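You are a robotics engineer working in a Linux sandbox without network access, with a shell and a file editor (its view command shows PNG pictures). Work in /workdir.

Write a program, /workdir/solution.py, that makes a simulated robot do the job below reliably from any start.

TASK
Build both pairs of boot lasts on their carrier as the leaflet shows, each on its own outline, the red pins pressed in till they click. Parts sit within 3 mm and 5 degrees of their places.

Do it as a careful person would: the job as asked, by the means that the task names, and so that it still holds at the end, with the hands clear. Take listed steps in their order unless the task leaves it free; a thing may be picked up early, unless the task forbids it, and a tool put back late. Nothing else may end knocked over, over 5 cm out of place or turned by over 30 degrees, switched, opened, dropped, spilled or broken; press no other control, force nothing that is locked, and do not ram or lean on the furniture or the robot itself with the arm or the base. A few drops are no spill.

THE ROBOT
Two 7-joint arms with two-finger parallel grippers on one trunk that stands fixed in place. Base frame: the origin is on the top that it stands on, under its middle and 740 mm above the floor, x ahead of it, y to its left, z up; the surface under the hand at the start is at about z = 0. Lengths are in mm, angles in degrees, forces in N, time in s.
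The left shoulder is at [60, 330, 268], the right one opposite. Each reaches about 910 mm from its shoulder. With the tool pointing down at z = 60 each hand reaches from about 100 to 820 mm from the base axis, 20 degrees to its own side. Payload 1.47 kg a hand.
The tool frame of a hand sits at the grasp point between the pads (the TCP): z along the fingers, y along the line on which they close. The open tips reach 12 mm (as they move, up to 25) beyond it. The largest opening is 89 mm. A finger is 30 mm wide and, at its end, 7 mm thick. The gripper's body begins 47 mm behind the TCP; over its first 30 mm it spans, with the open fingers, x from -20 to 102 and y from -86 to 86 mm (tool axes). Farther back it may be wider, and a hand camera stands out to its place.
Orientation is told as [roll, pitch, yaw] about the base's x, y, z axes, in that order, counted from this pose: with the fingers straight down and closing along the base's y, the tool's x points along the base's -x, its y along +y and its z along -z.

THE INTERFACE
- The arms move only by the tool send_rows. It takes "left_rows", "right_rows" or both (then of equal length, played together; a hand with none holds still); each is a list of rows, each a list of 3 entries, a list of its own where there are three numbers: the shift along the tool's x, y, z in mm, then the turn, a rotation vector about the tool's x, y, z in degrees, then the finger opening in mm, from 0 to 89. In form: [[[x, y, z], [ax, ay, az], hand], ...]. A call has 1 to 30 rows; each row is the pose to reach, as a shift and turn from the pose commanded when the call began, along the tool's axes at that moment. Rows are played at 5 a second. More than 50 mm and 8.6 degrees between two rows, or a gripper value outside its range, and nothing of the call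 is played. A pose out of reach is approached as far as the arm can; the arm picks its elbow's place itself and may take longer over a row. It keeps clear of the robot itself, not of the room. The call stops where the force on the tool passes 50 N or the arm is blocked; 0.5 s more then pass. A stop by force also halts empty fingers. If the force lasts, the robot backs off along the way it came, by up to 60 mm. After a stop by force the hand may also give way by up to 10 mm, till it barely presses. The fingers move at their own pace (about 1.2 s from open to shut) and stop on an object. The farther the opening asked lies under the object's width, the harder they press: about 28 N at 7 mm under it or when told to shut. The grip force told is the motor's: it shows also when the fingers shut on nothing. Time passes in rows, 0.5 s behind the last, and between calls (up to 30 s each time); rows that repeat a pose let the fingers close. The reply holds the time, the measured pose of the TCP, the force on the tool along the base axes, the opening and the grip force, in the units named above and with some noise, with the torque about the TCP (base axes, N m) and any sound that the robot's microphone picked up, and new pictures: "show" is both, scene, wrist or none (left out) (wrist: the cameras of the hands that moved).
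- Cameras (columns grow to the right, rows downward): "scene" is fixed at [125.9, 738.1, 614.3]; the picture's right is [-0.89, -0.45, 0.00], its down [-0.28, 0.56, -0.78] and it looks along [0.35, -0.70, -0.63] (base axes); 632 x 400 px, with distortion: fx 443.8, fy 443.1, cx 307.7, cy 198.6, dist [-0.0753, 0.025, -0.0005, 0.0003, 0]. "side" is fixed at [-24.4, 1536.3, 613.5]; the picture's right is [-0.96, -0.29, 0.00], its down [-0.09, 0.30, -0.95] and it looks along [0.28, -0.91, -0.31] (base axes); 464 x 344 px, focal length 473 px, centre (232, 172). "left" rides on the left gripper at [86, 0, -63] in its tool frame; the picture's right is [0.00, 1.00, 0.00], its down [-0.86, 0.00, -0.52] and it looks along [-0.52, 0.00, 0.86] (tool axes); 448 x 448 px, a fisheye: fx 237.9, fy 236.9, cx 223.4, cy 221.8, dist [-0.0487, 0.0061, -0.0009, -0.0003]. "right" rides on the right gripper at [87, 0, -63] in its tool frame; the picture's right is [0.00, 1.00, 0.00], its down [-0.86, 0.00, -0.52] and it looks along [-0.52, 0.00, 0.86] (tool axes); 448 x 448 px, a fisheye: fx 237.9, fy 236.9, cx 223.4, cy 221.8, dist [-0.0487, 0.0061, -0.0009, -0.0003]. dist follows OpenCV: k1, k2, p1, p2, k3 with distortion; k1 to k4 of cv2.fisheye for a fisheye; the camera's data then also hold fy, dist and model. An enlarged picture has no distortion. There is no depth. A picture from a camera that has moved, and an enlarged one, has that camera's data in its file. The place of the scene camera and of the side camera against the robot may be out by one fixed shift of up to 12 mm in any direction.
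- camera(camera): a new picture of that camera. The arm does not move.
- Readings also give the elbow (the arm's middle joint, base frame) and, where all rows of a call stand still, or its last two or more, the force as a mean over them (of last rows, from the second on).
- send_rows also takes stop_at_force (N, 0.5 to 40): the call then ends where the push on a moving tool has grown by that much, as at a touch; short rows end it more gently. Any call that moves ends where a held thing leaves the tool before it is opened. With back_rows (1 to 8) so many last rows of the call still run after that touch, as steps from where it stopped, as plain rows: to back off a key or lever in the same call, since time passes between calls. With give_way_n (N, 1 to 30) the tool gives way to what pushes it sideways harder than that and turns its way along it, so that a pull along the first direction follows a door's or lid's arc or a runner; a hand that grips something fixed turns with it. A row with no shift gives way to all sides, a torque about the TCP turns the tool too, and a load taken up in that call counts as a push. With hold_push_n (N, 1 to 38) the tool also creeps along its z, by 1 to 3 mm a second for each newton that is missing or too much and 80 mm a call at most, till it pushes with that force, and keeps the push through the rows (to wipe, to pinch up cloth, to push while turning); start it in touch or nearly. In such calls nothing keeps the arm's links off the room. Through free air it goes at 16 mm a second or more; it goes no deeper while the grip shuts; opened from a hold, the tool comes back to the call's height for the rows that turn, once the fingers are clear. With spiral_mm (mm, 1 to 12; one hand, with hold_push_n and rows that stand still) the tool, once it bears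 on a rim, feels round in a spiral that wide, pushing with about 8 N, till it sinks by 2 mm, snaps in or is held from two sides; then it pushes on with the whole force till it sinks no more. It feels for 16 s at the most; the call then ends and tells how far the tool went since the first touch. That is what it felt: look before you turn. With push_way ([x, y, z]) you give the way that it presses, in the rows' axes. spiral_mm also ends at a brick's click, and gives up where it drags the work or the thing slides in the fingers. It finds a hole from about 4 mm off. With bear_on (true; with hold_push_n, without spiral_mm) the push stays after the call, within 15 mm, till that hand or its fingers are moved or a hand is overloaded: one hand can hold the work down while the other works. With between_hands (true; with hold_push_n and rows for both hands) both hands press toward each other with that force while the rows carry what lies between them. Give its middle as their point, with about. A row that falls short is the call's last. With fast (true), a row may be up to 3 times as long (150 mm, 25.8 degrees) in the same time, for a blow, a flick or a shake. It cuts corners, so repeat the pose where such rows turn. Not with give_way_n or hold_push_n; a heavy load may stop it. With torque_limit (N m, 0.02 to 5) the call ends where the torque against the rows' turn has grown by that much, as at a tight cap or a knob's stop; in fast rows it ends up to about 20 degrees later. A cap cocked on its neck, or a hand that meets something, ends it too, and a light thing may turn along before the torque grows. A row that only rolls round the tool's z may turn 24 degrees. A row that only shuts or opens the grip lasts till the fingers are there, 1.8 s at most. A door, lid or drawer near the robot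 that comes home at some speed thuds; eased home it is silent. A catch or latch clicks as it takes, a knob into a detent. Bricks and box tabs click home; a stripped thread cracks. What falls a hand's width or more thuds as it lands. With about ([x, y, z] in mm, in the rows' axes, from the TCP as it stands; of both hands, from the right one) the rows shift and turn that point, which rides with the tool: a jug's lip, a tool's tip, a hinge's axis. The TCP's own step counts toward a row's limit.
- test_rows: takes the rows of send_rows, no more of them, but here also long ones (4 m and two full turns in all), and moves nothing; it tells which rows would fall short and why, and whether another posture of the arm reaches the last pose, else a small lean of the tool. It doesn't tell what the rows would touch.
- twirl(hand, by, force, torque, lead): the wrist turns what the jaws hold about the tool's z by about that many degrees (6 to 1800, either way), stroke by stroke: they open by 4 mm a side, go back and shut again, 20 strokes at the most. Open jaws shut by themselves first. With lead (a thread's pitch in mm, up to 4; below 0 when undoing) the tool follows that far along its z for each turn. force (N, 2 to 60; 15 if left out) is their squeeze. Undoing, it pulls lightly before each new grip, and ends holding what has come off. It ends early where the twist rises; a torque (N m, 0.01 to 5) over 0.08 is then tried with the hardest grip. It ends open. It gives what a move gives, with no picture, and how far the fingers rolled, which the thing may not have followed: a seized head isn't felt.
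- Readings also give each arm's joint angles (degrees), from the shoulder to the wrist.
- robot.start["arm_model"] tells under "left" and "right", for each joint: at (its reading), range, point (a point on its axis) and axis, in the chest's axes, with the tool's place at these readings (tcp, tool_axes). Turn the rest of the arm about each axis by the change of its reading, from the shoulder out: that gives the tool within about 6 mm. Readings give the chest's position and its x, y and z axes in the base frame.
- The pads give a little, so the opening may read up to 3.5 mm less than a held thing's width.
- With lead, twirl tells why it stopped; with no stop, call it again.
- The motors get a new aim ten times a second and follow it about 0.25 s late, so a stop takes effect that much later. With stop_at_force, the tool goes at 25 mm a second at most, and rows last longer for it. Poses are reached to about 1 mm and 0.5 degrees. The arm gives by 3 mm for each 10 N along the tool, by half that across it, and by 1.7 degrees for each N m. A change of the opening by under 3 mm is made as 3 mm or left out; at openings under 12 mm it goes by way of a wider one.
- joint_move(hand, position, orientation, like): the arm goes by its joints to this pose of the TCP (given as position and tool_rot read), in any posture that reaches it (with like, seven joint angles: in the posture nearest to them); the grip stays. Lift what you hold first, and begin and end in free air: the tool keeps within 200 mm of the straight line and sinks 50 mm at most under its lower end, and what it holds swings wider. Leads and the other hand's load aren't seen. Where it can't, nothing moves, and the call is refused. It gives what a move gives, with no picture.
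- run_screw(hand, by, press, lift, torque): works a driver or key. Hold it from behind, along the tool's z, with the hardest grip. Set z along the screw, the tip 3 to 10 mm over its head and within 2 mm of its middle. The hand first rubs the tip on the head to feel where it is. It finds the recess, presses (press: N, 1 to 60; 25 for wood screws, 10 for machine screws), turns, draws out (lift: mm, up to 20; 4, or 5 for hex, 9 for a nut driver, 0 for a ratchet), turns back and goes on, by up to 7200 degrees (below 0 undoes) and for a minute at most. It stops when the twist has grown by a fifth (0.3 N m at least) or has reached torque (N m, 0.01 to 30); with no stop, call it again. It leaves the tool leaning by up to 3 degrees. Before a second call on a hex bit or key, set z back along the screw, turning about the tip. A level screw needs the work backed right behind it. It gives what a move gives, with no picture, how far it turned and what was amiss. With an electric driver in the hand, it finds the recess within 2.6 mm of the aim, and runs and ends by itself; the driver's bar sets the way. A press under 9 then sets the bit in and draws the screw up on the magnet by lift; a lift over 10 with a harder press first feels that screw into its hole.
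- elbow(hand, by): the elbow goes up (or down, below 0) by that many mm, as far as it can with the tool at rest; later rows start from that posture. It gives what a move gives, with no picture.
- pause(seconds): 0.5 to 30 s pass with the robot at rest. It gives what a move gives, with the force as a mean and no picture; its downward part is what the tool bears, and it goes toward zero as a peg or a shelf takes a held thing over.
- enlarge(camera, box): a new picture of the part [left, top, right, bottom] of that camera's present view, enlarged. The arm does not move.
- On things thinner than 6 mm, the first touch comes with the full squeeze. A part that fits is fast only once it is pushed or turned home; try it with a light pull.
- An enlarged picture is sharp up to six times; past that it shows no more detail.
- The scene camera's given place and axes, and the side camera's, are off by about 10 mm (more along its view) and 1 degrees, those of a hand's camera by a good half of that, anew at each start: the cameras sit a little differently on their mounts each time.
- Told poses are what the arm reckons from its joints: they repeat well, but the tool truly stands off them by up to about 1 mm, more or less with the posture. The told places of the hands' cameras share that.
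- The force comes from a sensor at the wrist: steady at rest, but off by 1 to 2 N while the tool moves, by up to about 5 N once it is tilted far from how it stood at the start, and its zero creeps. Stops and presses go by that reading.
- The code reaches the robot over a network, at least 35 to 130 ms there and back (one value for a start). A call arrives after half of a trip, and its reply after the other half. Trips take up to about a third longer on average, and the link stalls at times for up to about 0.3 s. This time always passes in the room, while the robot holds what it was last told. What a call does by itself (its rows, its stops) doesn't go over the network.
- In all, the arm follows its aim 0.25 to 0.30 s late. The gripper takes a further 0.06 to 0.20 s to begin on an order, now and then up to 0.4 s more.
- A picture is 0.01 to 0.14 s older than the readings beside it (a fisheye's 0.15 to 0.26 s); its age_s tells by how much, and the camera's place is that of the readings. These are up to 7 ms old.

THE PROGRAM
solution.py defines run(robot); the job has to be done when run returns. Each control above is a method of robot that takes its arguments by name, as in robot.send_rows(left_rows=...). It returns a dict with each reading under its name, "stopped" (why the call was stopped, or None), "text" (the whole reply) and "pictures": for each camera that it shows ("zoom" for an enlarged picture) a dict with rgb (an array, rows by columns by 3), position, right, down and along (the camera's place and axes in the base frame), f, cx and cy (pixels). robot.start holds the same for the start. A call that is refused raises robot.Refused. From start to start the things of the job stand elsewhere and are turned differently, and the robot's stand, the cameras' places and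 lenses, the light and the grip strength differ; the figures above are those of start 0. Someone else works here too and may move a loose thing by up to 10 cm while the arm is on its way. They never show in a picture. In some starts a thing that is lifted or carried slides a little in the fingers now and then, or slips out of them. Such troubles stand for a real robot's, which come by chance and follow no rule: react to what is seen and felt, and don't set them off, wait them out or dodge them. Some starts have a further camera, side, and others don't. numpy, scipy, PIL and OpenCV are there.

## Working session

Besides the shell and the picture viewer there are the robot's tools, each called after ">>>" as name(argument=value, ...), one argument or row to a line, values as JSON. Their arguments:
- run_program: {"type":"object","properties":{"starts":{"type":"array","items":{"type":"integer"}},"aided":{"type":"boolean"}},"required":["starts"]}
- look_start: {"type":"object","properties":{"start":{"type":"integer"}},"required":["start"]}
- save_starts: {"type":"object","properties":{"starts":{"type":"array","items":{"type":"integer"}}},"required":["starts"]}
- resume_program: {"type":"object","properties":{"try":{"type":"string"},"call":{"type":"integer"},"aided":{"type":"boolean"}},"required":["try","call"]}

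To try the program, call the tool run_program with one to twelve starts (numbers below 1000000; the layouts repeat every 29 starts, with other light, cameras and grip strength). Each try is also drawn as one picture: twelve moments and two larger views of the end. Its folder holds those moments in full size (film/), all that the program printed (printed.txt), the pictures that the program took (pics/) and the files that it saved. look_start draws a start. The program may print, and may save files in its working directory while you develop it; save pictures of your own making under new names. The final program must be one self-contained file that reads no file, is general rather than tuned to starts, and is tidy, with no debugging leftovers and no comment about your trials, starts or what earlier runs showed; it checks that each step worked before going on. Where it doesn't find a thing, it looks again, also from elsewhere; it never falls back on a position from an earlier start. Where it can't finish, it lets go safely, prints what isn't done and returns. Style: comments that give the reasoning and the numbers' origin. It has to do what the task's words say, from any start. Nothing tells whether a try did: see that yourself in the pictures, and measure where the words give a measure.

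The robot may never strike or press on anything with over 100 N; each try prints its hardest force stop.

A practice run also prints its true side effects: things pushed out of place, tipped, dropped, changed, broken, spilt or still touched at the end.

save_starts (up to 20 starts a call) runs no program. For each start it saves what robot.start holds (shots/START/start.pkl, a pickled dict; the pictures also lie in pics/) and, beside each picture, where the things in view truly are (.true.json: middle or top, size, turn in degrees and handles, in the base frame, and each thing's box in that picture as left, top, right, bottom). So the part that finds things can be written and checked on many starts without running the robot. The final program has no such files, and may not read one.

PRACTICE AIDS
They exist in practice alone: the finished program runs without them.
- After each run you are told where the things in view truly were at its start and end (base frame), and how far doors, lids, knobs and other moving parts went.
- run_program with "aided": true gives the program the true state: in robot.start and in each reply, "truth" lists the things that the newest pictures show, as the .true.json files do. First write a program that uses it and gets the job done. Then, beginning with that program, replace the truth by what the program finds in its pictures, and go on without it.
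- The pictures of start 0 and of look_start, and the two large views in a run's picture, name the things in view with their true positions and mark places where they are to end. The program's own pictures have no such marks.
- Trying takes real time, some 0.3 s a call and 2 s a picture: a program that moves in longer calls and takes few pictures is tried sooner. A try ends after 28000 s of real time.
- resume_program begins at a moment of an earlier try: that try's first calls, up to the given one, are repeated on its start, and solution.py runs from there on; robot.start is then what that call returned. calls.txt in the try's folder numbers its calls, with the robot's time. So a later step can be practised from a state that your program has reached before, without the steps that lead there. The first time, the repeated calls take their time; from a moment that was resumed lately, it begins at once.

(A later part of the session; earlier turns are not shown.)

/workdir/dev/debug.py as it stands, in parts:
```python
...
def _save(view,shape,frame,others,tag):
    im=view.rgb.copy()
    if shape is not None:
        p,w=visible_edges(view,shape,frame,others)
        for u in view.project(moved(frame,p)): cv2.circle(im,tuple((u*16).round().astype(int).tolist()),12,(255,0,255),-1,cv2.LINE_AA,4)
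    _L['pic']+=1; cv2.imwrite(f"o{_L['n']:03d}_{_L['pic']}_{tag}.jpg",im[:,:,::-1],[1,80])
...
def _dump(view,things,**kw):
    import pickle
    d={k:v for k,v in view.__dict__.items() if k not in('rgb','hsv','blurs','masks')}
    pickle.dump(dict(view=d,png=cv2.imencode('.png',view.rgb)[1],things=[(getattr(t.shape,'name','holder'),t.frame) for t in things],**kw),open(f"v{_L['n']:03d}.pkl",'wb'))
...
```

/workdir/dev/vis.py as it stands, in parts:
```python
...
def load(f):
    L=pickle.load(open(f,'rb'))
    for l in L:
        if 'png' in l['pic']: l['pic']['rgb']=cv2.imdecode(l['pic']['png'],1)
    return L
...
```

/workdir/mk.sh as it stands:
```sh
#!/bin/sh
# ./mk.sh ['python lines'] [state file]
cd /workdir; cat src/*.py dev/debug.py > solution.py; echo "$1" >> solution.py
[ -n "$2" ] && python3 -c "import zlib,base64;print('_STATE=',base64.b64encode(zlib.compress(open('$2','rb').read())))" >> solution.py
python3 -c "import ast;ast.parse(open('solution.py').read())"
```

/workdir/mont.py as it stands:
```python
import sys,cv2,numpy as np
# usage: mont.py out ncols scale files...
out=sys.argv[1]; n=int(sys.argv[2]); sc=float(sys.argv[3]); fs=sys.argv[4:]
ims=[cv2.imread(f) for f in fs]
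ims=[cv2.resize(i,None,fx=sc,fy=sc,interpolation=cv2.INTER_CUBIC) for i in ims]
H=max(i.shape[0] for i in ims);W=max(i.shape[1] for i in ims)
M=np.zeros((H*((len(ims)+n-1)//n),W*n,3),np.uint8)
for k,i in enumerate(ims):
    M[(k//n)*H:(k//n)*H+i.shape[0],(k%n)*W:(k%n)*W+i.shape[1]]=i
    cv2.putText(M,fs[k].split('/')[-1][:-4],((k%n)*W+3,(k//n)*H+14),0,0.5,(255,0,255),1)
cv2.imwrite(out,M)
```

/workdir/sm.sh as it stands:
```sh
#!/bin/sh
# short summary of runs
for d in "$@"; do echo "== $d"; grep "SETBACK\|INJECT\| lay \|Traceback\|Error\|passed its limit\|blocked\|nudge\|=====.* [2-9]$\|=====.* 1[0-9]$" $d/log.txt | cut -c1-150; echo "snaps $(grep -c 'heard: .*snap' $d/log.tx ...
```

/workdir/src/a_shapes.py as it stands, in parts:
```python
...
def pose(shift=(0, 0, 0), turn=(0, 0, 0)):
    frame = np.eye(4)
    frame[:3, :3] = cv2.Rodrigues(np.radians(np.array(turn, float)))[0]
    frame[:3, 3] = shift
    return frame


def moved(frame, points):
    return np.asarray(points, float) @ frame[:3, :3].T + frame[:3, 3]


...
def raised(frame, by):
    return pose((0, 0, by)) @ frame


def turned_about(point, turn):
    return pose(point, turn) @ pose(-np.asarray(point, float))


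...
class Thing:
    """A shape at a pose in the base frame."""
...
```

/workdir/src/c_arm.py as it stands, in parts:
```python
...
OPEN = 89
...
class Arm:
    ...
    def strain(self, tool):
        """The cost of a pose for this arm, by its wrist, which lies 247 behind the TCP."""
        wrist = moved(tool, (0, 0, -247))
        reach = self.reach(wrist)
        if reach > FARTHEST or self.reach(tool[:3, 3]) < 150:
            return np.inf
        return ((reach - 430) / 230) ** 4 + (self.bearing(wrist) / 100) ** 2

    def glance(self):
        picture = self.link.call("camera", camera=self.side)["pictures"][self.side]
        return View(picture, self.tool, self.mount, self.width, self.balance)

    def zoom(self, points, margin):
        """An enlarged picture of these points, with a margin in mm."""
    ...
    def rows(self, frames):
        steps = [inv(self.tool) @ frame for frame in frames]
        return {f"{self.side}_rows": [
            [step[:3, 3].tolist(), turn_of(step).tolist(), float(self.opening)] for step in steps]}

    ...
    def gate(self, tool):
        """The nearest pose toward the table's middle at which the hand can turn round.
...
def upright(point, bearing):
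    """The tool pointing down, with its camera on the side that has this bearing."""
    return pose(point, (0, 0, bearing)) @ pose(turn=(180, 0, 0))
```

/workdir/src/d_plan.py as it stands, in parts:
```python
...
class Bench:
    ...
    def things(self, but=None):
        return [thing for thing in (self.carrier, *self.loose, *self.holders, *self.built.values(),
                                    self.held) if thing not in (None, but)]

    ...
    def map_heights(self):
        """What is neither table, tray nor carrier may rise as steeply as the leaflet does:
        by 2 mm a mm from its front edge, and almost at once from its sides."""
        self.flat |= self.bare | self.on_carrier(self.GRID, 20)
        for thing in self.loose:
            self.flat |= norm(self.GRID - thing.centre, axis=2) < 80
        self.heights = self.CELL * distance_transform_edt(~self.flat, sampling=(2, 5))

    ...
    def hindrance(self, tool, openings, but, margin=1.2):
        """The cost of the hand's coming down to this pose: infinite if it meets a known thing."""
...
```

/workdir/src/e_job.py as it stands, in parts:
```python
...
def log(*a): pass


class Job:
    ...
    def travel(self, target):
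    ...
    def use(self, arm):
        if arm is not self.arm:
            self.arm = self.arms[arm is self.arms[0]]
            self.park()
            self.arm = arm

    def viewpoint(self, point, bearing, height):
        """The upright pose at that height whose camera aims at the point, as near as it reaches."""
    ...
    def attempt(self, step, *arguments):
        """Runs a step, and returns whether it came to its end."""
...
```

View /tmp/m.png

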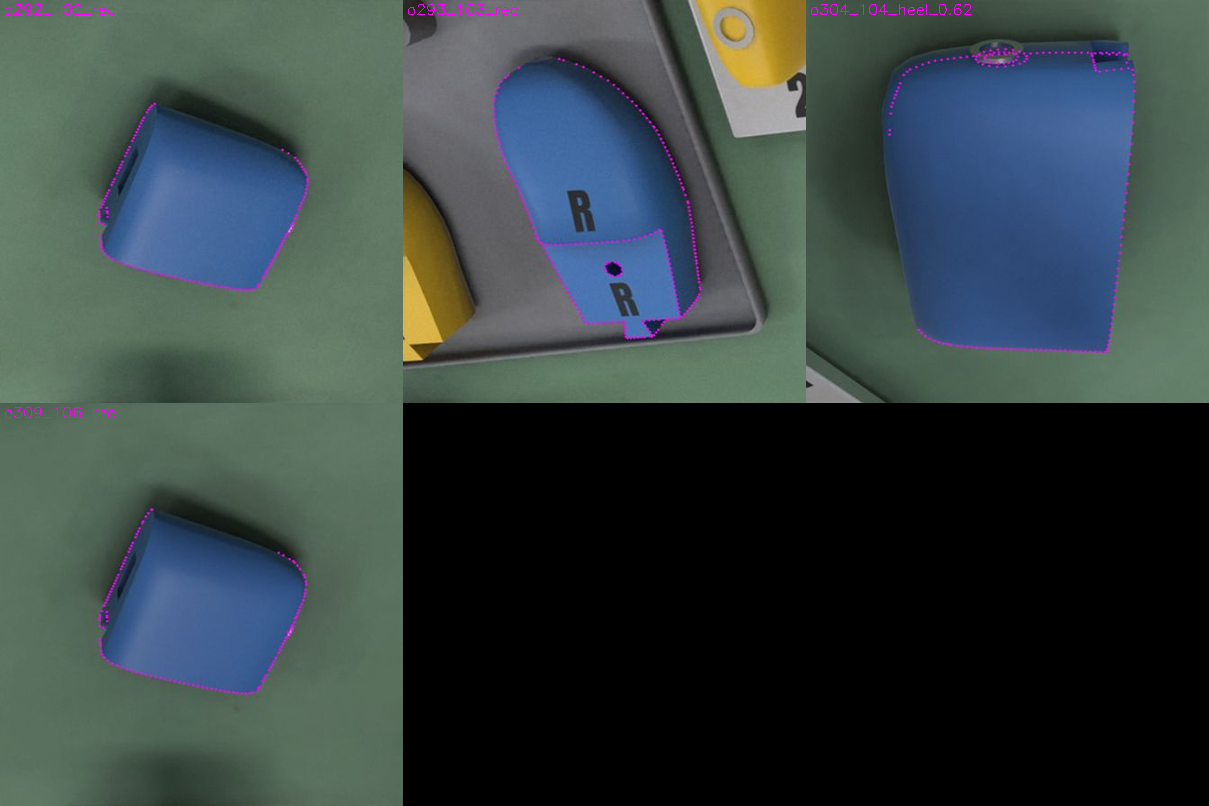

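```bash
cd /workdir; ./mk.sh "_DROP={'pin':1}; _SEED=1"
```

```text
(no output)
```

>>> run_program(
  starts=[2,3,4,6],
)

```text
start 2: the program ran to its end; ended at 1399 s after 682 calls; force stops 0; side effects: none; picture: runs/041_start2/film.png
truly, at the start (base frame, mm): last carrier middle [278.0, -139.0, 14.0], turned -174.0 degrees; yellow heel piece middle [485.0, 177.0, 42.0], turned 2.0 degrees; yellow left forepart middle [242.0, -394.0, 25.0], turned 5.0 degrees; yellow instep block middle [383.0, 75.0, 27.0], turned 2.0 degrees; yellow heel piece middle [468.0, -384.0, 42.0], turned 0.0 degrees; yellow right forepart middle [258.0, 184.0, 25.0], turned -3.0 degrees; yellow instep block middle [371.0, -495.0, 27.0], turned 0.0 degrees; blue heel piece middle [481.0, 73.0, 42.0], turned 0.0 degrees; blue left forepart middle [253.0, -501.0, 26.0], turned 3.0 degrees; blue instep block middle [384.0, 181.0, 27.0], turned 0.0 degrees; blue heel piece middle [469.0, -489.0, 42.0], turned -1.0 degrees; blue right forepart middle [264.0, 78.0, 26.0], turned -4.0 degrees; blue instep block middle [368.0, -389.0, 27.0], turned -1.0 degrees; red lock pin middle [342.0, 129.0, 28.0], turned 89.0 degrees; red lock pin middle [432.0, 127.0, 28.0], turned 89.0 degrees; red lock pin middle [328.0, -443.0, 28.0], turned 92.0 degrees
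truly, at the end (base frame, mm): last carrier middle [278.0, -139.0, 14.0], turned -174.0 degrees; yellow heel piece middle [314.0, -92.0, 49.0], turned -84.0 degrees; yellow left forepart middle [399.0, -154.0, 32.0], turned -84.0 degrees; yellow instep block middle [318.0, -137.0, 64.0], turned -84.0 degrees; yellow heel piece middle [394.0, -84.0, 49.0], turned -84.0 degrees; yellow right forepart middle [322.0, -162.0, 32.0], turned -84.0 degrees; yellow instep block middle [397.0, -128.0, 64.0], turned -85.0 degrees; blue heel piece middle [234.0, -97.0, 49.0], turned -84.0 degrees; blue left forepart middle [240.0, -177.0, 34.0], turned -84.0 degrees; blue instep block middle [158.0, -151.0, 64.0], turned -84.0 degrees; blue heel piece middle [154.0, -105.0, 49.0], turned -84.0 degrees; blue right forepart middle [164.0, -184.0, 34.0], turned -84.0 degrees; blue instep block middle [239.0, -144.0, 64.0], turned -84.0 degrees; red lock pin middle [371.0, -309.0, 7.0], turned -91.0 degrees; red lock pin middle [319.0, -145.0, 52.0], turned -56.0 degrees; red lock pin middle [398.0, -137.0, 52.0], turned 8.0 degrees
solution.py:1539: UserWarning: Gimbal lock detected. Setting third angle to zero since it is not possible to uniquely determine all angles.
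  log("grasp", cost, arm.side, part.frame, "tool", tool, "hold", grasp.hold, grasp.width)
Not done: pin of the blue right last. The last trouble: the fingers cannot get at the part.
real 1492 calls 682 sim 1399.2

start 3: the program ran to its end; ended at 1266 s after 709 calls; force stops 1, the hardest at 50 N; side effects: none; picture: runs/041_start3/film.png
truly, at the start (base frame, mm): last carrier middle [400.0, -17.0, 14.0], turned -97.0 degrees; yellow heel piece middle [533.0, 302.0, 42.0], turned -5.0 degrees; yellow left forepart middle [239.0, -239.0, 25.0], turned -6.0 degrees; yellow instep block middle [418.0, 214.0, 27.0], turned -5.0 degrees; yellow heel piece middle [464.0, -273.0, 42.0], turned -11.0 degrees; yellow right forepart middle [309.0, 338.0, 25.0], turned -10.0 degrees; yellow instep block middle [347.0, -363.0, 27.0], turned -11.0 degrees; blue heel piece middle [514.0, 199.0, 42.0], turned -7.0 degrees; blue left forepart middle [230.0, -347.0, 26.0], turned -8.0 degrees; blue instep block middle [433.0, 319.0, 27.0], turned -7.0 degrees; blue heel piece middle [444.0, -376.0, 42.0], turned -12.0 degrees; blue right forepart middle [300.0, 233.0, 26.0], turned -11.0 degrees; blue instep block middle [364.0, -258.0, 27.0], turned -12.0 degrees; red lock pin middle [385.0, 273.0, 28.0], turned 82.0 degrees; red lock pin middle [474.0, 260.0, 28.0], turned 82.0 degrees; red lock pin middle [315.0, -305.0, 28.0], turned 81.0 degrees
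truly, at the end (base frame, mm): last carrier middle [400.0, -17.0, 14.0], turned -97.0 degrees; yellow heel piece middle [371.0, 107.0, 49.0], turned -7.0 degrees; yellow left forepart middle [440.0, 97.0, 32.0], turned -7.0 degrees; yellow instep block middle [415.0, 102.0, 64.0], turned -7.0 degrees; yellow heel piece middle [362.0, 28.0, 49.0], turned -5.0 degrees; yellow right forepart middle [432.0, 21.0, 32.0], turned -7.0 degrees; yellow instep block middle [407.0, 23.0, 64.0], turned -8.0 degrees; blue heel piece middle [340.0, -130.0, 49.0], turned -7.0 degrees; blue left forepart middle [428.0, -64.0, 34.0], turned -7.0 degrees; blue instep block middle [387.0, -137.0, 64.0], turned -7.0 degrees; blue heel piece middle [349.0, -51.0, 49.0], turned -7.0 degrees; blue right forepart middle [420.0, -138.0, 34.0], turned -7.0 degrees; blue instep block middle [396.0, -57.0, 64.0], turned -7.0 degrees; red lock pin middle [424.0, 101.0, 52.0], turned 75.0 degrees; red lock pin middle [405.0, -58.0, 52.0], turned 168.0 degrees; red lock pin middle [415.0, 22.0, 52.0], turned 74.0 degrees
real 1512 calls 709 sim 1266.3

start 4: the program ran to its end; ended at 1316 s after 692 calls; force stops 0; side effects: none; picture: runs/041_start4/film.png
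truly, at the start (base frame, mm): last carrier middle [351.0, -52.0, 14.0], turned 18.0 degrees; yellow heel piece middle [482.0, 277.0, 42.0], turned 6.0 degrees; yellow left forepart middle [264.0, -283.0, 25.0], turned 8.0 degrees; yellow instep block middle [387.0, 168.0, 27.0], turned 6.0 degrees; yellow heel piece middle [489.0, -261.0, 42.0], turned 3.0 degrees; yellow right forepart middle [255.0, 270.0, 25.0], turned 1.0 degrees; yellow instep block middle [398.0, -377.0, 27.0], turned 3.0 degrees; blue heel piece middle [484.0, 172.0, 42.0], turned 4.0 degrees; blue left forepart middle [281.0, -389.0, 26.0], turned 6.0 degrees; blue instep block middle [382.0, 274.0, 27.0], turned 4.0 degrees; blue heel piece middle [496.0, -366.0, 42.0], turned 2.0 degrees; blue right forepart middle [268.0, 164.0, 26.0], turned 0.0 degrees; blue instep block middle [389.0, -271.0, 27.0], turned 2.0 degrees; red lock pin middle [343.0, 220.0, 28.0], turned 93.0 degrees; red lock pin middle [433.0, 224.0, 28.0], turned 93.0 degrees; red lock pin middle [353.0, -328.0, 28.0], turned 95.0 degrees
truly, at the end (base frame, mm): last carrier middle [351.0, -52.0, 14.0], turned 18.0 degrees; yellow heel piece middle [327.0, -106.0, 49.0], turned 109.0 degrees; yellow left forepart middle [230.0, -65.0, 32.0], turned 108.0 degrees; yellow instep block middle [313.0, -64.0, 64.0], turned 109.0 degrees; yellow heel piece middle [251.0, -132.0, 49.0], turned 108.0 degrees; yellow right forepart middle [304.0, -40.0, 32.0], turned 108.0 degrees; yellow instep block middle [237.0, -90.0, 64.0], turned 108.0 degrees; blue heel piece middle [480.0, -58.0, 49.0], turned 109.0 degrees; blue left forepart middle [381.0, -7.0, 34.0], turned 108.0 degrees; blue instep block middle [465.0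, -13.0, 64.0], turned 108.0 degrees; blue heel piece middle [404.0, -84.0, 49.0], turned 108.0 degrees; blue right forepart middle [453.0, 18.0, 34.0], turned 108.0 degrees; blue instep block middle [389.0, -39.0, 64.0], turned 108.0 degrees; red lock pin middle [524.0, 228.0, 12.0], turned -161.0 degrees; red lock pin middle [386.0, -31.0, 53.0], turned 141.0 degrees; red lock pin middle [234.0, -82.0, 52.0], turned -156.0 degrees
solution.py:1539: UserWarning: Gimbal lock detected. Setting third angle to zero since it is not possible to uniquely determine all angles.
  log("grasp", cost, arm.side, part.frame, "tool", tool, "hold", grasp.hold, grasp.width)
Not done: pin of the blue right last. The last trouble: the fingers did not get round the part.
real 1346 calls 692 sim 1315.6

start 6: the program ran to its end; ended at 2222 s after 1521 calls; force stops 0; side effects: none; picture: runs/041_start6/film.png
truly, at the start (base frame, mm): last carrier middle [372.0, -37.0, 14.0], turned -90.0 degrees; yellow heel piece middle [469.0, 288.0, 42.0], turned 3.0 degrees; yellow left forepart middle [226.0, -277.0, 25.0], turned 2.0 degrees; yellow instep block middle [369.0, 184.0, 27.0], turned 3.0 degrees; yellow heel piece middle [453.0, -278.0, 42.0], turned -3.0 degrees; yellow right forepart middle [242.0, 292.0, 25.0], turned -2.0 degrees; yellow instep block middle [351.0, -384.0, 27.0], turned -3.0 degrees; blue heel piece middle [466.0, 184.0, 42.0], turned 1.0 degrees; blue left forepart middle [233.0, -385.0, 26.0], turned 0.0 degrees; blue instep block middle [369.0, 291.0, 27.0], turned 1.0 degrees; blue heel piece middle [449.0, -383.0, 42.0], turned -4.0 degrees; blue right forepart middle [42.0, 191.0, 21.0], turned 102.0 degrees; blue instep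 block middle [352.0, -278.0, 27.0], turned -4.0 degrees; red lock pin middle [327.0, 238.0, 28.0], turned 90.0 degrees; red lock pin middle [417.0, 238.0, 28.0], turned 90.0 degrees; red lock pin middle [310.0, -331.0, 28.0], turned 89.0 degrees
truly, at the end (base frame, mm): last carrier middle [372.0, -37.0, 14.0], turned -90.0 degrees; yellow heel piece middle [329.0, 83.0, 49.0], turned 1.0 degrees; yellow left forepart middle [399.0, 81.0, 32.0], turned -1.0 degrees; yellow instep block middle [369.0, 184.0, 27.0], turned 3.0 degrees; yellow heel piece middle [329.0, 3.0, 49.0], turned -1.0 degrees; yellow right forepart middle [399.0, 4.0, 32.0], turned 0.0 degrees; yellow instep block middle [351.0, -384.0, 27.0], turned -3.0 degrees; blue heel piece middle [325.0, -157.0, 49.0], turned 0.0 degrees; blue left forepart middle [406.0, -80.0, 33.0], turned 0.0 degrees; blue instep block middle [369.0, 291.0, 27.0], turned 1.0 degrees; blue heel piece middle [325.0, -77.0, 49.0], turned -1.0 degrees; blue right forepart middle [-46.0, 182.0, 21.0], turned 101.0 degrees; blue instep block middle [352.0, -278.0, 27.0], turned -4.0 degrees; red lock pin middle [327.0, 238.0, 28.0], turned 90.0 degrees; red lock pin middle [417.0, 238.0, 28.0], turned 90.0 degrees; red lock pin middle [310.0, -331.0, 28.0], turned 89.0 degrees
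Not done: forepart of the blue right last, instep block of the yellow left last, instep block of the yellow right last, instep block of the blue left last, instep block of the blue right last, pin of the yellow left last, pin of the yellow right last, pin of the blue left last, pin of the blue right last. The last trouble: it is nowhere to be seen.
real 2060 calls 1521 sim 2222.1
```

```bash
cd /workdir; ./sm.sh runs/041_start6 | head -30; ls -d runs/*_start6; grep -n "blue right forepart" runs/041_start6/log.txt | head -8 | cut -c1-200; awk '/===== \(.forepart., 3\).* 1$/,/===== \(.forepart., 3\).* 3$/' runs/041_start6/log.txt | grep -v TEXT | cut -c1-190 | head -40
```

```text
== runs/041_start6
205  383.9 SETBACK hover the part is out of reach
210  395.1 SETBACK hover the part is out of reach
212  397.4 SETBACK hover the part is out of reach
214  400.3 SETBACK hover the part is out of reach
219  415.2 SETBACK hover the part is out of reach
224  429.6 SETBACK hover the part is out of reach
226  432.3 SETBACK hover the part is out of reach
237  458.5 SETBACK build the part is not where it was
237  458.5 ===== ('forepart', 3) blue right forepart 2
360  627.0 SETBACK build it is nowhere to be seen
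360  627.0 ===== ('forepart', 3) blue right forepart 3
477  788.0 SETBACK build it is nowhere to be seen
477  788.0 ===== ('forepart', 3) blue right forepart 4
592  949.2 SETBACK build it is nowhere to be seen
592  949.2 ===== ('forepart', 3) blue right forepart 5
708 1110.1 SETBACK build it is nowhere to be seen
708 1110.1 ===== ('forepart', 3) blue right forepart 6
824 1271.9 SETBACK build it is nowhere to be seen
824 1271.9 ===== ('forepart', 3) blue right forepart 7
942 1435.4 SETBACK build it is nowhere to be seen
942 1435.4 ===== ('forepart', 3) blue right forepart 8
1060 1591.8 SETBACK build it is nowhere to be seen
1060 1591.8 ===== ('forepart', 3) blue right forepart 9
1175 1751.1 SETBACK build it is nowhere to be seen
1175 1751.1 ===== ('forepart', 3) blue right forepart 10
1291 1908.6 SETBACK build it is nowhere to be seen
1291 1908.6 ===== ('forepart', 3) blue right forepart 11
1404 2063.3 SETBACK build it is nowhere to be seen
1404 2063.3 ===== ('forepart', 3) blue right forepart 12
runs/019_start6
runs/024_start6
runs/041_start6
21: 30   42.0 spot blue 0 [ 68.7 194.   35. ] ('blue right forepart', 1.0) [ 54.7 143.    0.8]r[  0.1   0.5 102.2]
181:203  378.5 ===== ('forepart', 3) blue right forepart 1
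212:234  450.3    fit blue right forepart 0.97 [-0.3  0.7 -0.4]r[-0.1 -0.2  0.1]
213:236  456.6    fit blue right forepart 0.00 [-0.  0.  0.]r[-0.  0.  0.]
215:237  458.5 ===== ('forepart', 3) blue right forepart 2
273:360  627.0 ===== ('forepart', 3) blue right forepart 3
332:477  788.0 ===== ('forepart', 3) blue right forepart 4
389:592  949.2 ===== ('forepart', 3) blue right forepart 5
203  378.5 ===== ('forepart', 3) blue right forepart 1
203  378.5 grasp 51.03 right [ 54.7 143.    0.8]r[  0.1   0.5 102.2] tool [ 47.4 175.6  30.4]r[-179.9   -7.   102.2] hold [-36.8   0.2  25.4]r[-180.    -7.5    0. ] 54.96
204  383.9    J right [36.3, -1.7, 35.5, 136.8, 7.4, 38.6, -36.0] [188.7, 93.7, 135.7] [0.0, 7.2, -77.6]
205  383.9 SETBACK hover the part is out of reach
205  383.9 grasp 51.93 right [ 54.7 143.    0.8]r[  0.1   0.5 102.2] tool [ 47.3 176.4  30.5]r[179.9  -0.5 -77.8] hold [34.  -0.2 30. ]r[180.   0. 180.] 54.96
206  390.1    J right [32.5, -1.6, 40.6, 126.3, 0.7, 55.8, 137.4] [188.4, 93.9, 180.3] [0.3, 1.0, 115.3]
210  395.1 SETBACK hover the part is out of reach
210  395.1 grasp 52.43 right [ 54.7 143.    0.8]r[  0.1   0.5 102.2] tool [ 47.1 177.9  30.3]r[179.9 -15.5 -77.8] hold [26.6 -0.1 38. ]r[180.  15. 180.] 54.66
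212  397.4 SETBACK hover the part is out of reach
212  397.4 grasp 52.63 right [ 54.7 143.    0.8]r[  0.1   0.5 102.2] tool [ 48.  173.2  37.1]r[179.9  14.5 -77.9] hold [39.1 -0.2 27.4]r[180. -15. 180.] 53.64
214  400.3 SETBACK hover the part is out of reach
214  400.3 grasp 52.77 left [ 54.7 143.    0.8]r[  0.1   0.5 102.2] tool [ 48.  173.2  37.1]r[-179.9  -14.5  102.1] hold [-39.1   0.2  27.4]r[-180.  -15.    0.] 53.64
215  406.9    J right [48.8, -31.8, -72.8, 109.1, -30.5, 82.5, -16.8] [399.8, -629.7, 300.0] [0.0, 0.1, -180.0]
216  411.8    J left [0.7, -50.5, 55.4, 145.9, 30.6, 83.8, 133.4] [178.0, 98.0, 184.9] [-0.3, 14.6, -78.1]
219  415.2 SETBACK hover the part is out of reach
219  415.2 grasp 52.95 right [ 54.7 143.    0.8]r[  0.1   0.5 102.2] tool [ 45.2 185.   37.4]r[-179.9    8.   102.2] hold [-37.6   0.5  42.2]r[-180.     7.5    0. ] 54.64
220  420.8    J left [56.2, -45.2, -70.6, 107.5, -42.1, 90.6, -7.7] [399.2, 629.8, 301.8] [-0.1, 0.1, -179.8]
221  426.7    J right [84.0, 4.3, -9.1, 118.4, -3.2, 64.7, -25.6] [188.6, 99.6, 182.9] [-0.1, -8.1, -78.0]
224  429.6 SETBACK hover the part is out of reach
224  429.6 grasp 52.86 right [ 54.7 143.    0.8]r[  0.1   0.5 102.2] tool [ 43.  190.9  32. ]r[-179.9  -22.   102.1] hold [-57.5   1.4  10.4]r[-180.   -22.5    0. ] 57.26
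226  432.3 SETBACK hover the part is out of reach
226  432.3 grasp 53.74 left [ 54.7 143.    0.8]r[  0.1   0.5 102.2] tool [ 48.  173.2  37.1]r[179.9  14.5 -77.9] hold [39.1 -0.2 27.4]r[180. -15. 180.] 53.64
227  438.7    J right [18.4, -8.2, -55.8, 110.2, -7.4, 74.7, -35.3] [403.9, -629.5, 298.4] [0.2, -0.3, -179.8]
229  444.7    J left [88.5, -29.0, -21.1, 148.0, -12.0, 74.5, -2.3] [178.2, 98.6, 184.1] [0.3, -14.5, 101.8]
234  450.3    fit blue right forepart 0.97 [-0.3  0.7 -0.4]r[-0.1 -0.2  0.1]
236  456.6    fit blue right forepart 0.00 [-0.  0.  0.]r[-0.  0.  0.]
237  458.5 SETBACK build the part is not where it was
237  458.5 ===== ('forepart', 3) blue right forepart 2
238  465.2    J left [34.2, -52.8, -2.7, 147.9, -1.6, 85.2, 51.7] [250.3, 217.4, 286.2] [0.1, -0.7, -161.0]
242  468.5    fit carrier 0.87 [-0.8 -0.9  0. ]r[-0. -0. -0.]
243  473.7    J left [-5.0, -53.0, -0.9, 147.5, -0.5, 85.7, 115.3] [279.1, 353.5, 289.5] [-0.3, -0.1, -59.2]
246  475.9    fit carrier 0.98 [-1.3 -1.   0.6]r[ 0. -0.  0.]
247  482.0    J left [64.7, -43.9, -12.3, 142.3, -8.5, 80.8, -13.0] [240.4, 131.9, 290.8] [0.0, 0.3, 109.8]
251  485.7    fit carrier 1.00 [ 1.4  0.1 -0.8]r[ 0.   0.  -0.1]
252  491.1    J left [49.5, -32.7, -73.0, 108.9, -31.3, 83.0, -16.1] [399.6, 630.6, 299.5] [0.1, 0.0, -179.8]
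258  498.2    fit carrier 1.00 [ 2.1  0.5 -0.1]r[0.  0.  0.3]
259  498.2 spot blue 0 [ 247.6 -709.1   35. ] None None
260  498.2 spot blue 0 [ 113.5 -725.2   35. ] None None
261  498.2 spot blue 0 [  -8.4 -691.3   35. ] None None
262  498.2 spot red 0 [ 304.7 -325.6   35. ] ('red pin', 1.0) [ 307.9 -329.8    4.5]r[2.6 2.5 2.8]
```

View /workdir/runs/041_start6/film.png

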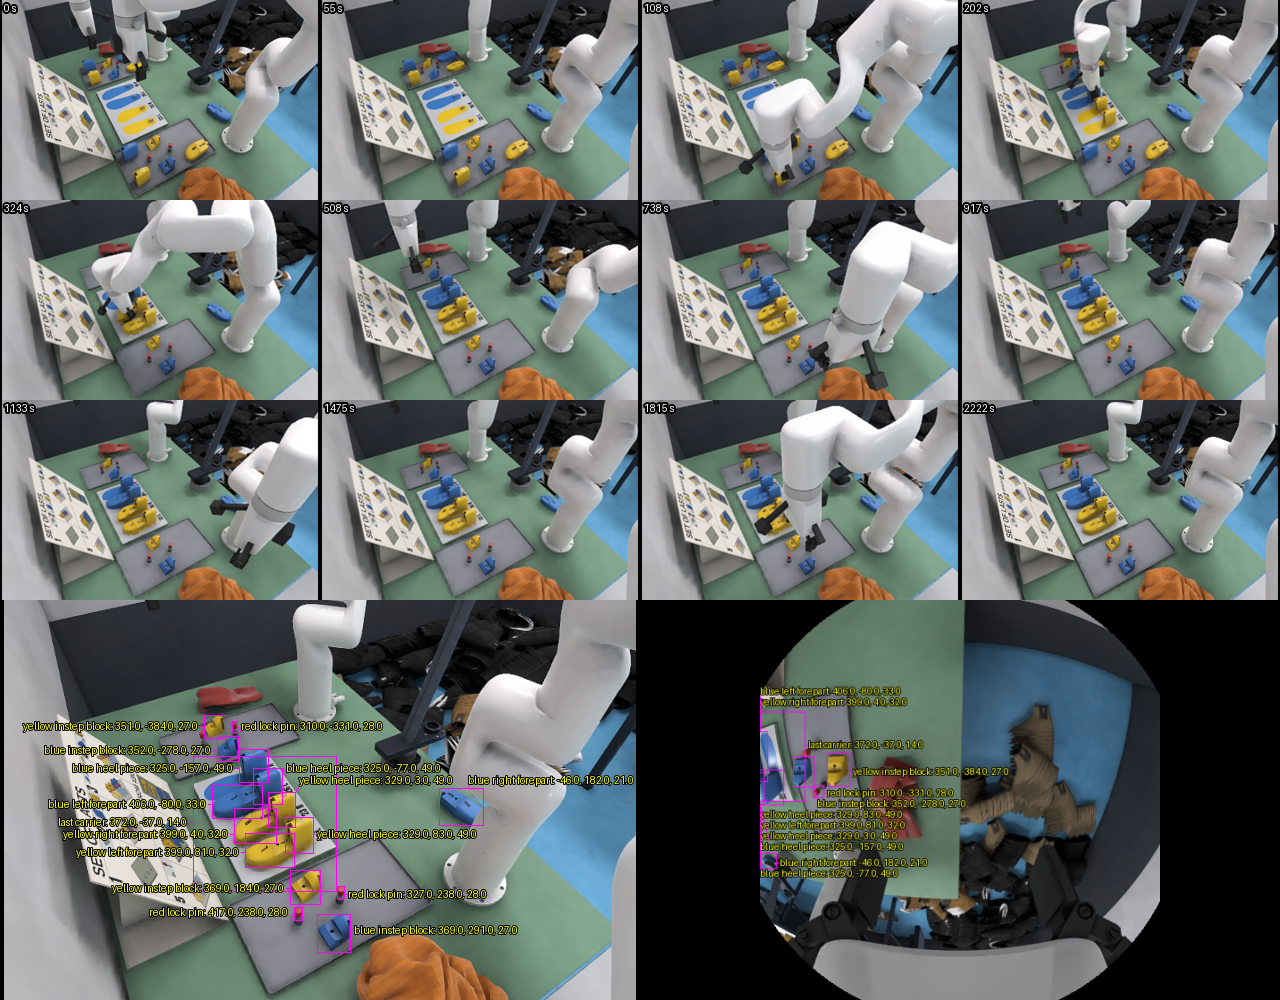

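```bash
cd /workdir; python3 - <<'E'
import glob,json,os
for s in sorted(map(int,os.listdir('shots'))):
    T={}
    for f in glob.glob(f'shots/{s}/pics/*.true.json'):
        for t in json.load(open(f))['things']: T[(t['name'],tuple(t['centre']))]=t
    z={'heel':42,'fore':25,'inst':27,'pin':28}
    odd=[(t['name'],t['centre'],t['yaw']) for t in T.values() if any(k in t['name'] and abs(t['centre'][2]-v)>2 for k,v in z.items())]
    if odd or len(T)!=16: print(s,len(T),odd)
E
./sm.sh runs/024_start6 | head; grep "blue right forepart" runs/024_start6/log.txt runs/019_start6/log.txt| head -5 | cut -c1-200; ls runs/024_start6 | head -5
```

```text
6 16 [('blue right forepart', [42.0, 191.0, 21.0], 102.0)]
35 16 [('blue right forepart', [42.0, 191.0, 21.0], 102.0)]
64 16 [('blue right forepart', [42.0, 191.0, 21.0], 102.0)]
== runs/024_start6
snaps  in  sunk 
runs/019_start6/log.txt: 28   40.6 spot blue 0 [ 70.5 191.1  35. ] ('blue right forepart', 1.0) [ 55.6 139.5   0.1]r[  0.1   0.6 102.7]
runs/019_start6/log.txt:257  483.2 ===== ('forepart', 3) blue right forepart 1
runs/019_start6/log.txt:260  489.5 SETBACK blue right forepart the robot refused: it found no way there; nothing moved
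runs/019_start6/log.txt:260  489.5 ===== ('forepart', 3) blue right forepart 2
runs/019_start6/log.txt:263  492.6 SETBACK blue right forepart the robot refused: it found no way there; nothing moved
calls.txt
film
film.png
pics
printed.txtgrep: runs/024_start6/log.txt: No such file or directory
grep: runs/024_start6/log.txt: No such file or directory
grep: runs/024_start6/log.txt: No such file or directory
grep: runs/024_start6/log.txt: No such file or directory
grep: runs/024_start6/log.txt: No such file or directory
```

>>> look_start(
  start=6,
)

```text
time_s: 0.0
left_position: [381.5, 85.4, 325.4]
left_tool_rot: [0.0, 0.0, -0.2]
left_wrist_force: [0.0, 0.0, 0.0]
left_wrist_torque: [0.0, 0.0, 0.0]
left_grip_width: 88.8
left_grasp_force: 0.1
left_joint angles: [44.9, -14.8, -6.7, 116.2, -1.7, 78.5, -141.3]
left_elbow: [46.9, 351.0, 565.1]
right_position: [435.8, -266.5, 248.1]
right_tool_rot: [0.0, 0.0, -0.1]
right_wrist_force: [0.0, 0.0, 0.0]
right_wrist_torque: [0.0, 0.0, 0.0]
right_grip_width: 88.8
right_grasp_force: 0.0
right_joint angles: [86.6, -45.1, -60.2, 128.9, -38.7, 80.2, -136.6]
right_elbow: [94.1, -522.2, 493.1]
chest position: [0.1, -0.0, 267.9]
chest axes: [[1.0, -0.0004, 0.0], [0.0004, 1.0, 0.0], [0.0, 0.0, 1.0]]
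pictures: runs/042_start6/pics/000_scene.png, runs/042_start6/pics/000_right.png, runs/042_start6/pics/000_left.png, runs/042_start6/pics/000_side.png
```

```bash
cd /workdir; ls runs/041_start6/pics | grep png | awk -F_ '$1>=234 && $1<=275' | tr '\n' ' '; python3 mont.py /tmp/m.png 3 1 runs/041_start6/pics/{234,236,242,246,251,248}_*.png
```

```text
239_zoom.png 273_zoom.png [ WARN:0@0.007] global loadsave.cpp:275 findDecoder imread_('runs/041_start6/pics/234_*.png'): can't open/read file: check file path/integrity
[ WARN:0@0.007] global loadsave.cpp:275 findDecoder imread_('runs/041_start6/pics/236_*.png'): can't open/read file: check file path/integrity
[ WARN:0@0.007] global loadsave.cpp:275 findDecoder imread_('runs/041_start6/pics/242_*.png'): can't open/read file: check file path/integrity
[ WARN:0@0.007] global loadsave.cpp:275 findDecoder imread_('runs/041_start6/pics/246_*.png'): can't open/read file: check file path/integrity
[ WARN:0@0.007] global loadsave.cpp:275 findDecoder imread_('runs/041_start6/pics/251_*.png'): can't open/read file: check file path/integrity
[ WARN:0@0.007] global loadsave.cpp:275 findDecoder imread_('runs/041_start6/pics/248_*.png'): can't open/read file: check file path/integrity
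Traceback (most recent call last):
  File "/workdir/mont.py", line 5, in <module>
    ims=[cv2.resize(i,None,fx=sc,fy=sc,interpolation=cv2.INTER_CUBIC) for i in ims]
         ~~~~~~~~~~^^^^^^^^^^^^^^^^^^^^^^^^^^^^^^^^^^^^^^^^^^^^^^^^^^
cv2.error: OpenCV(4.12.0) /io/opencv/modules/imgproc/src/resize.cpp:4208: error: (-215:Assertion failed) !ssize.empty() in function 'resize'
```

View /tmp/m.png

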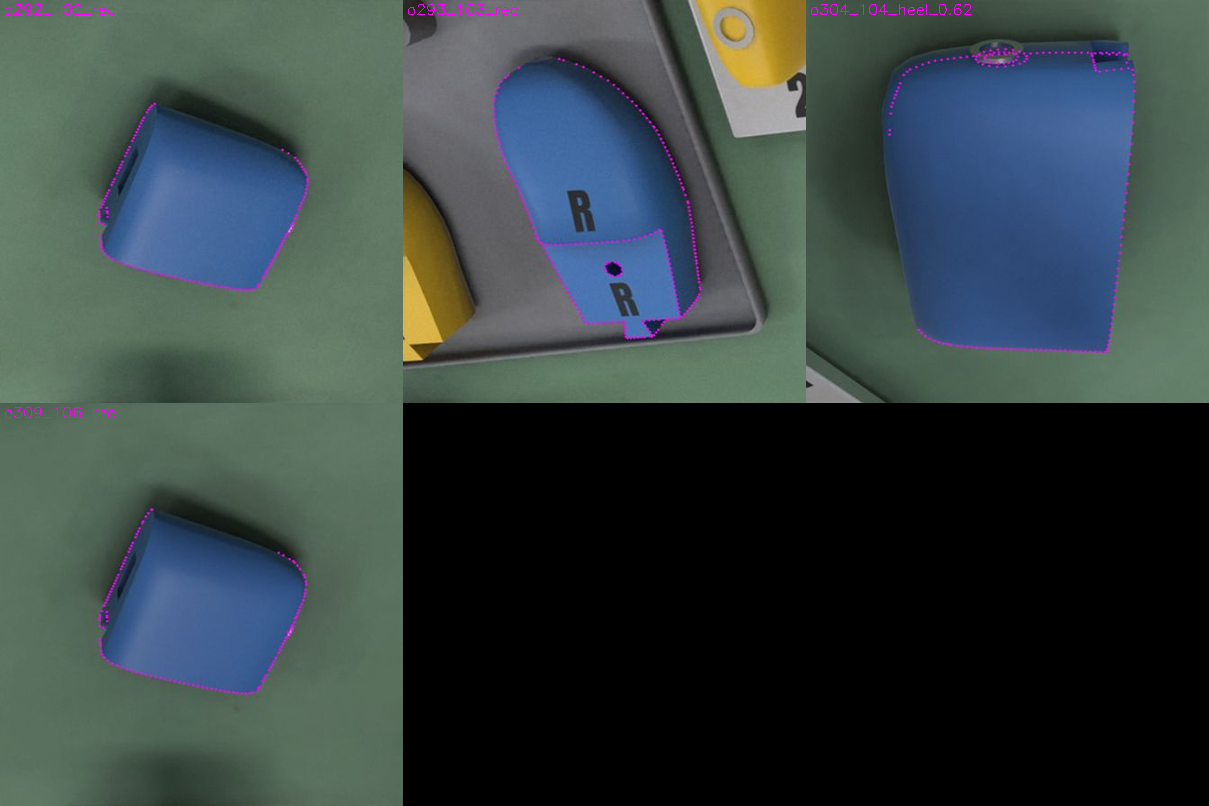

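```bash
cd /workdir; cat > /tmp/exp.py <<'E'
def _b2(self,kind,seat):
    B=self.bench; arm=self.arm; sh=self.parts[kind,seat]; point=self.last_seen[sh]
    for bearing in (0,100,-100):
        arm.opening=OPEN; self.travel(self.viewpoint(point,bearing,290)); v=arm.glance(); _save(v,None,None,[],'wide'); _dump(v,B.things())
        v=arm.zoom(np.array([[-46,182,21.]]),80); _save(v,None,None,[],'zoom'); _dump(v,B.things())
    f=pose((-46,182,21),(0,0,101))@pose(-sh.centre); part=Thing(sh,f); B.loose.append(part); B.map_heights()
    g=min(self.grasps[sh],key=lambda g:g.cost); p=(f@inv(g.hold))[:3,3]
    for arm in self.arms:
      self.use(arm); arm.opening=75
      for yaw in (101,-79):
        if not self.attempt(self.travel,arm.gate(upright(p+(0,0,130),yaw))): continue
        for lx,ly in product((-30,-15,0,15,30,45),(-20,0,20)):
            t=upright(p,yaw); t=turned_about(p,(0,ly,0))@turned_about(p,(-lx*np.cos(.19),-lx*np.sin(.19),0))@t
            r=self.link.robot.test_rows(**arm.rows([raised(t,130),raised(t,45),t]))
            log(arm.side,yaw,lx,ly,'wrist',moved(t,(0,0,-247)),arm.strain(t),B.hindrance(t,[55,73],part),r['text'][:330].replace('\n',' '))
    raise KeyboardInterrupt
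Job.build=_b2
E
./mk.sh "$(cat /tmp/exp.py)" runs/041_start6/s237.pkl
```

```text
(no output)
```

>>> resume_program(
  try="041_start6",
  call=237,
)

```text
start 6: the program ran to its end; ended at 539 s after 97 calls; force stops 0; side effects: none; picture: runs/043_start6/film.png
truly, at the start (base frame, mm): last carrier middle [372.0, -37.0, 14.0], turned -90.0 degrees; yellow heel piece middle [469.0, 288.0, 42.0], turned 3.0 degrees; yellow left forepart middle [226.0, -277.0, 25.0], turned 2.0 degrees; yellow instep block middle [369.0, 184.0, 27.0], turned 3.0 degrees; yellow heel piece middle [453.0, -278.0, 42.0], turned -3.0 degrees; yellow right forepart middle [242.0, 292.0, 25.0], turned -2.0 degrees; yellow instep block middle [351.0, -384.0, 27.0], turned -3.0 degrees; blue heel piece middle [466.0, 184.0, 42.0], turned 1.0 degrees; blue left forepart middle [233.0, -385.0, 26.0], turned 0.0 degrees; blue instep block middle [369.0, 291.0, 27.0], turned 1.0 degrees; blue heel piece middle [449.0, -383.0, 42.0], turned -4.0 degrees; blue right forepart middle [42.0, 191.0, 21.0], turned 102.0 degrees; blue instep block middle [352.0, -278.0, 27.0], turned -4.0 degrees; red lock pin middle [327.0, 238.0, 28.0], turned 90.0 degrees; red lock pin middle [417.0, 238.0, 28.0], turned 90.0 degrees; red lock pin middle [310.0, -331.0, 28.0], turned 89.0 degrees
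truly, at the end (base frame, mm): last carrier middle [372.0, -37.0, 14.0], turned -90.0 degrees; yellow heel piece middle [329.0, 83.0, 49.0], turned 1.0 degrees; yellow left forepart middle [399.0, 81.0, 32.0], turned -1.0 degrees; yellow instep block middle [369.0, 184.0, 27.0], turned 3.0 degrees; yellow heel piece middle [329.0, 3.0, 49.0], turned -1.0 degrees; yellow right forepart middle [399.0, 4.0, 32.0], turned 0.0 degrees; yellow instep block middle [351.0, -384.0, 27.0], turned -3.0 degrees; blue heel piece middle [325.0, -157.0, 49.0], turned 0.0 degrees; blue left forepart middle [406.0, -80.0, 33.0], turned 0.0 degrees; blue instep block middle [369.0, 291.0, 27.0], turned 1.0 degrees; blue heel piece middle [325.0, -77.0, 49.0], turned -1.0 degrees; blue right forepart middle [-46.0, 182.0, 21.0], turned 101.0 degrees; blue instep block middle [352.0, -278.0, 27.0], turned -4.0 degrees; red lock pin middle [327.0, 238.0, 28.0], turned 90.0 degrees; red lock pin middle [417.0, 238.0, 28.0], turned 90.0 degrees; red lock pin middle [310.0, -331.0, 28.0], turned 89.0 degrees
Not done: forepart of the blue right last, instep block of the yellow left last, instep block of the yellow right last, instep block of the blue left last, instep block of the blue right last, pin of the yellow left last, pin of the yellow right last, pin of the blue left last, pin of the blue right last. The last trouble: a part does not go home.
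real 68 calls 25 sim 538.8
```

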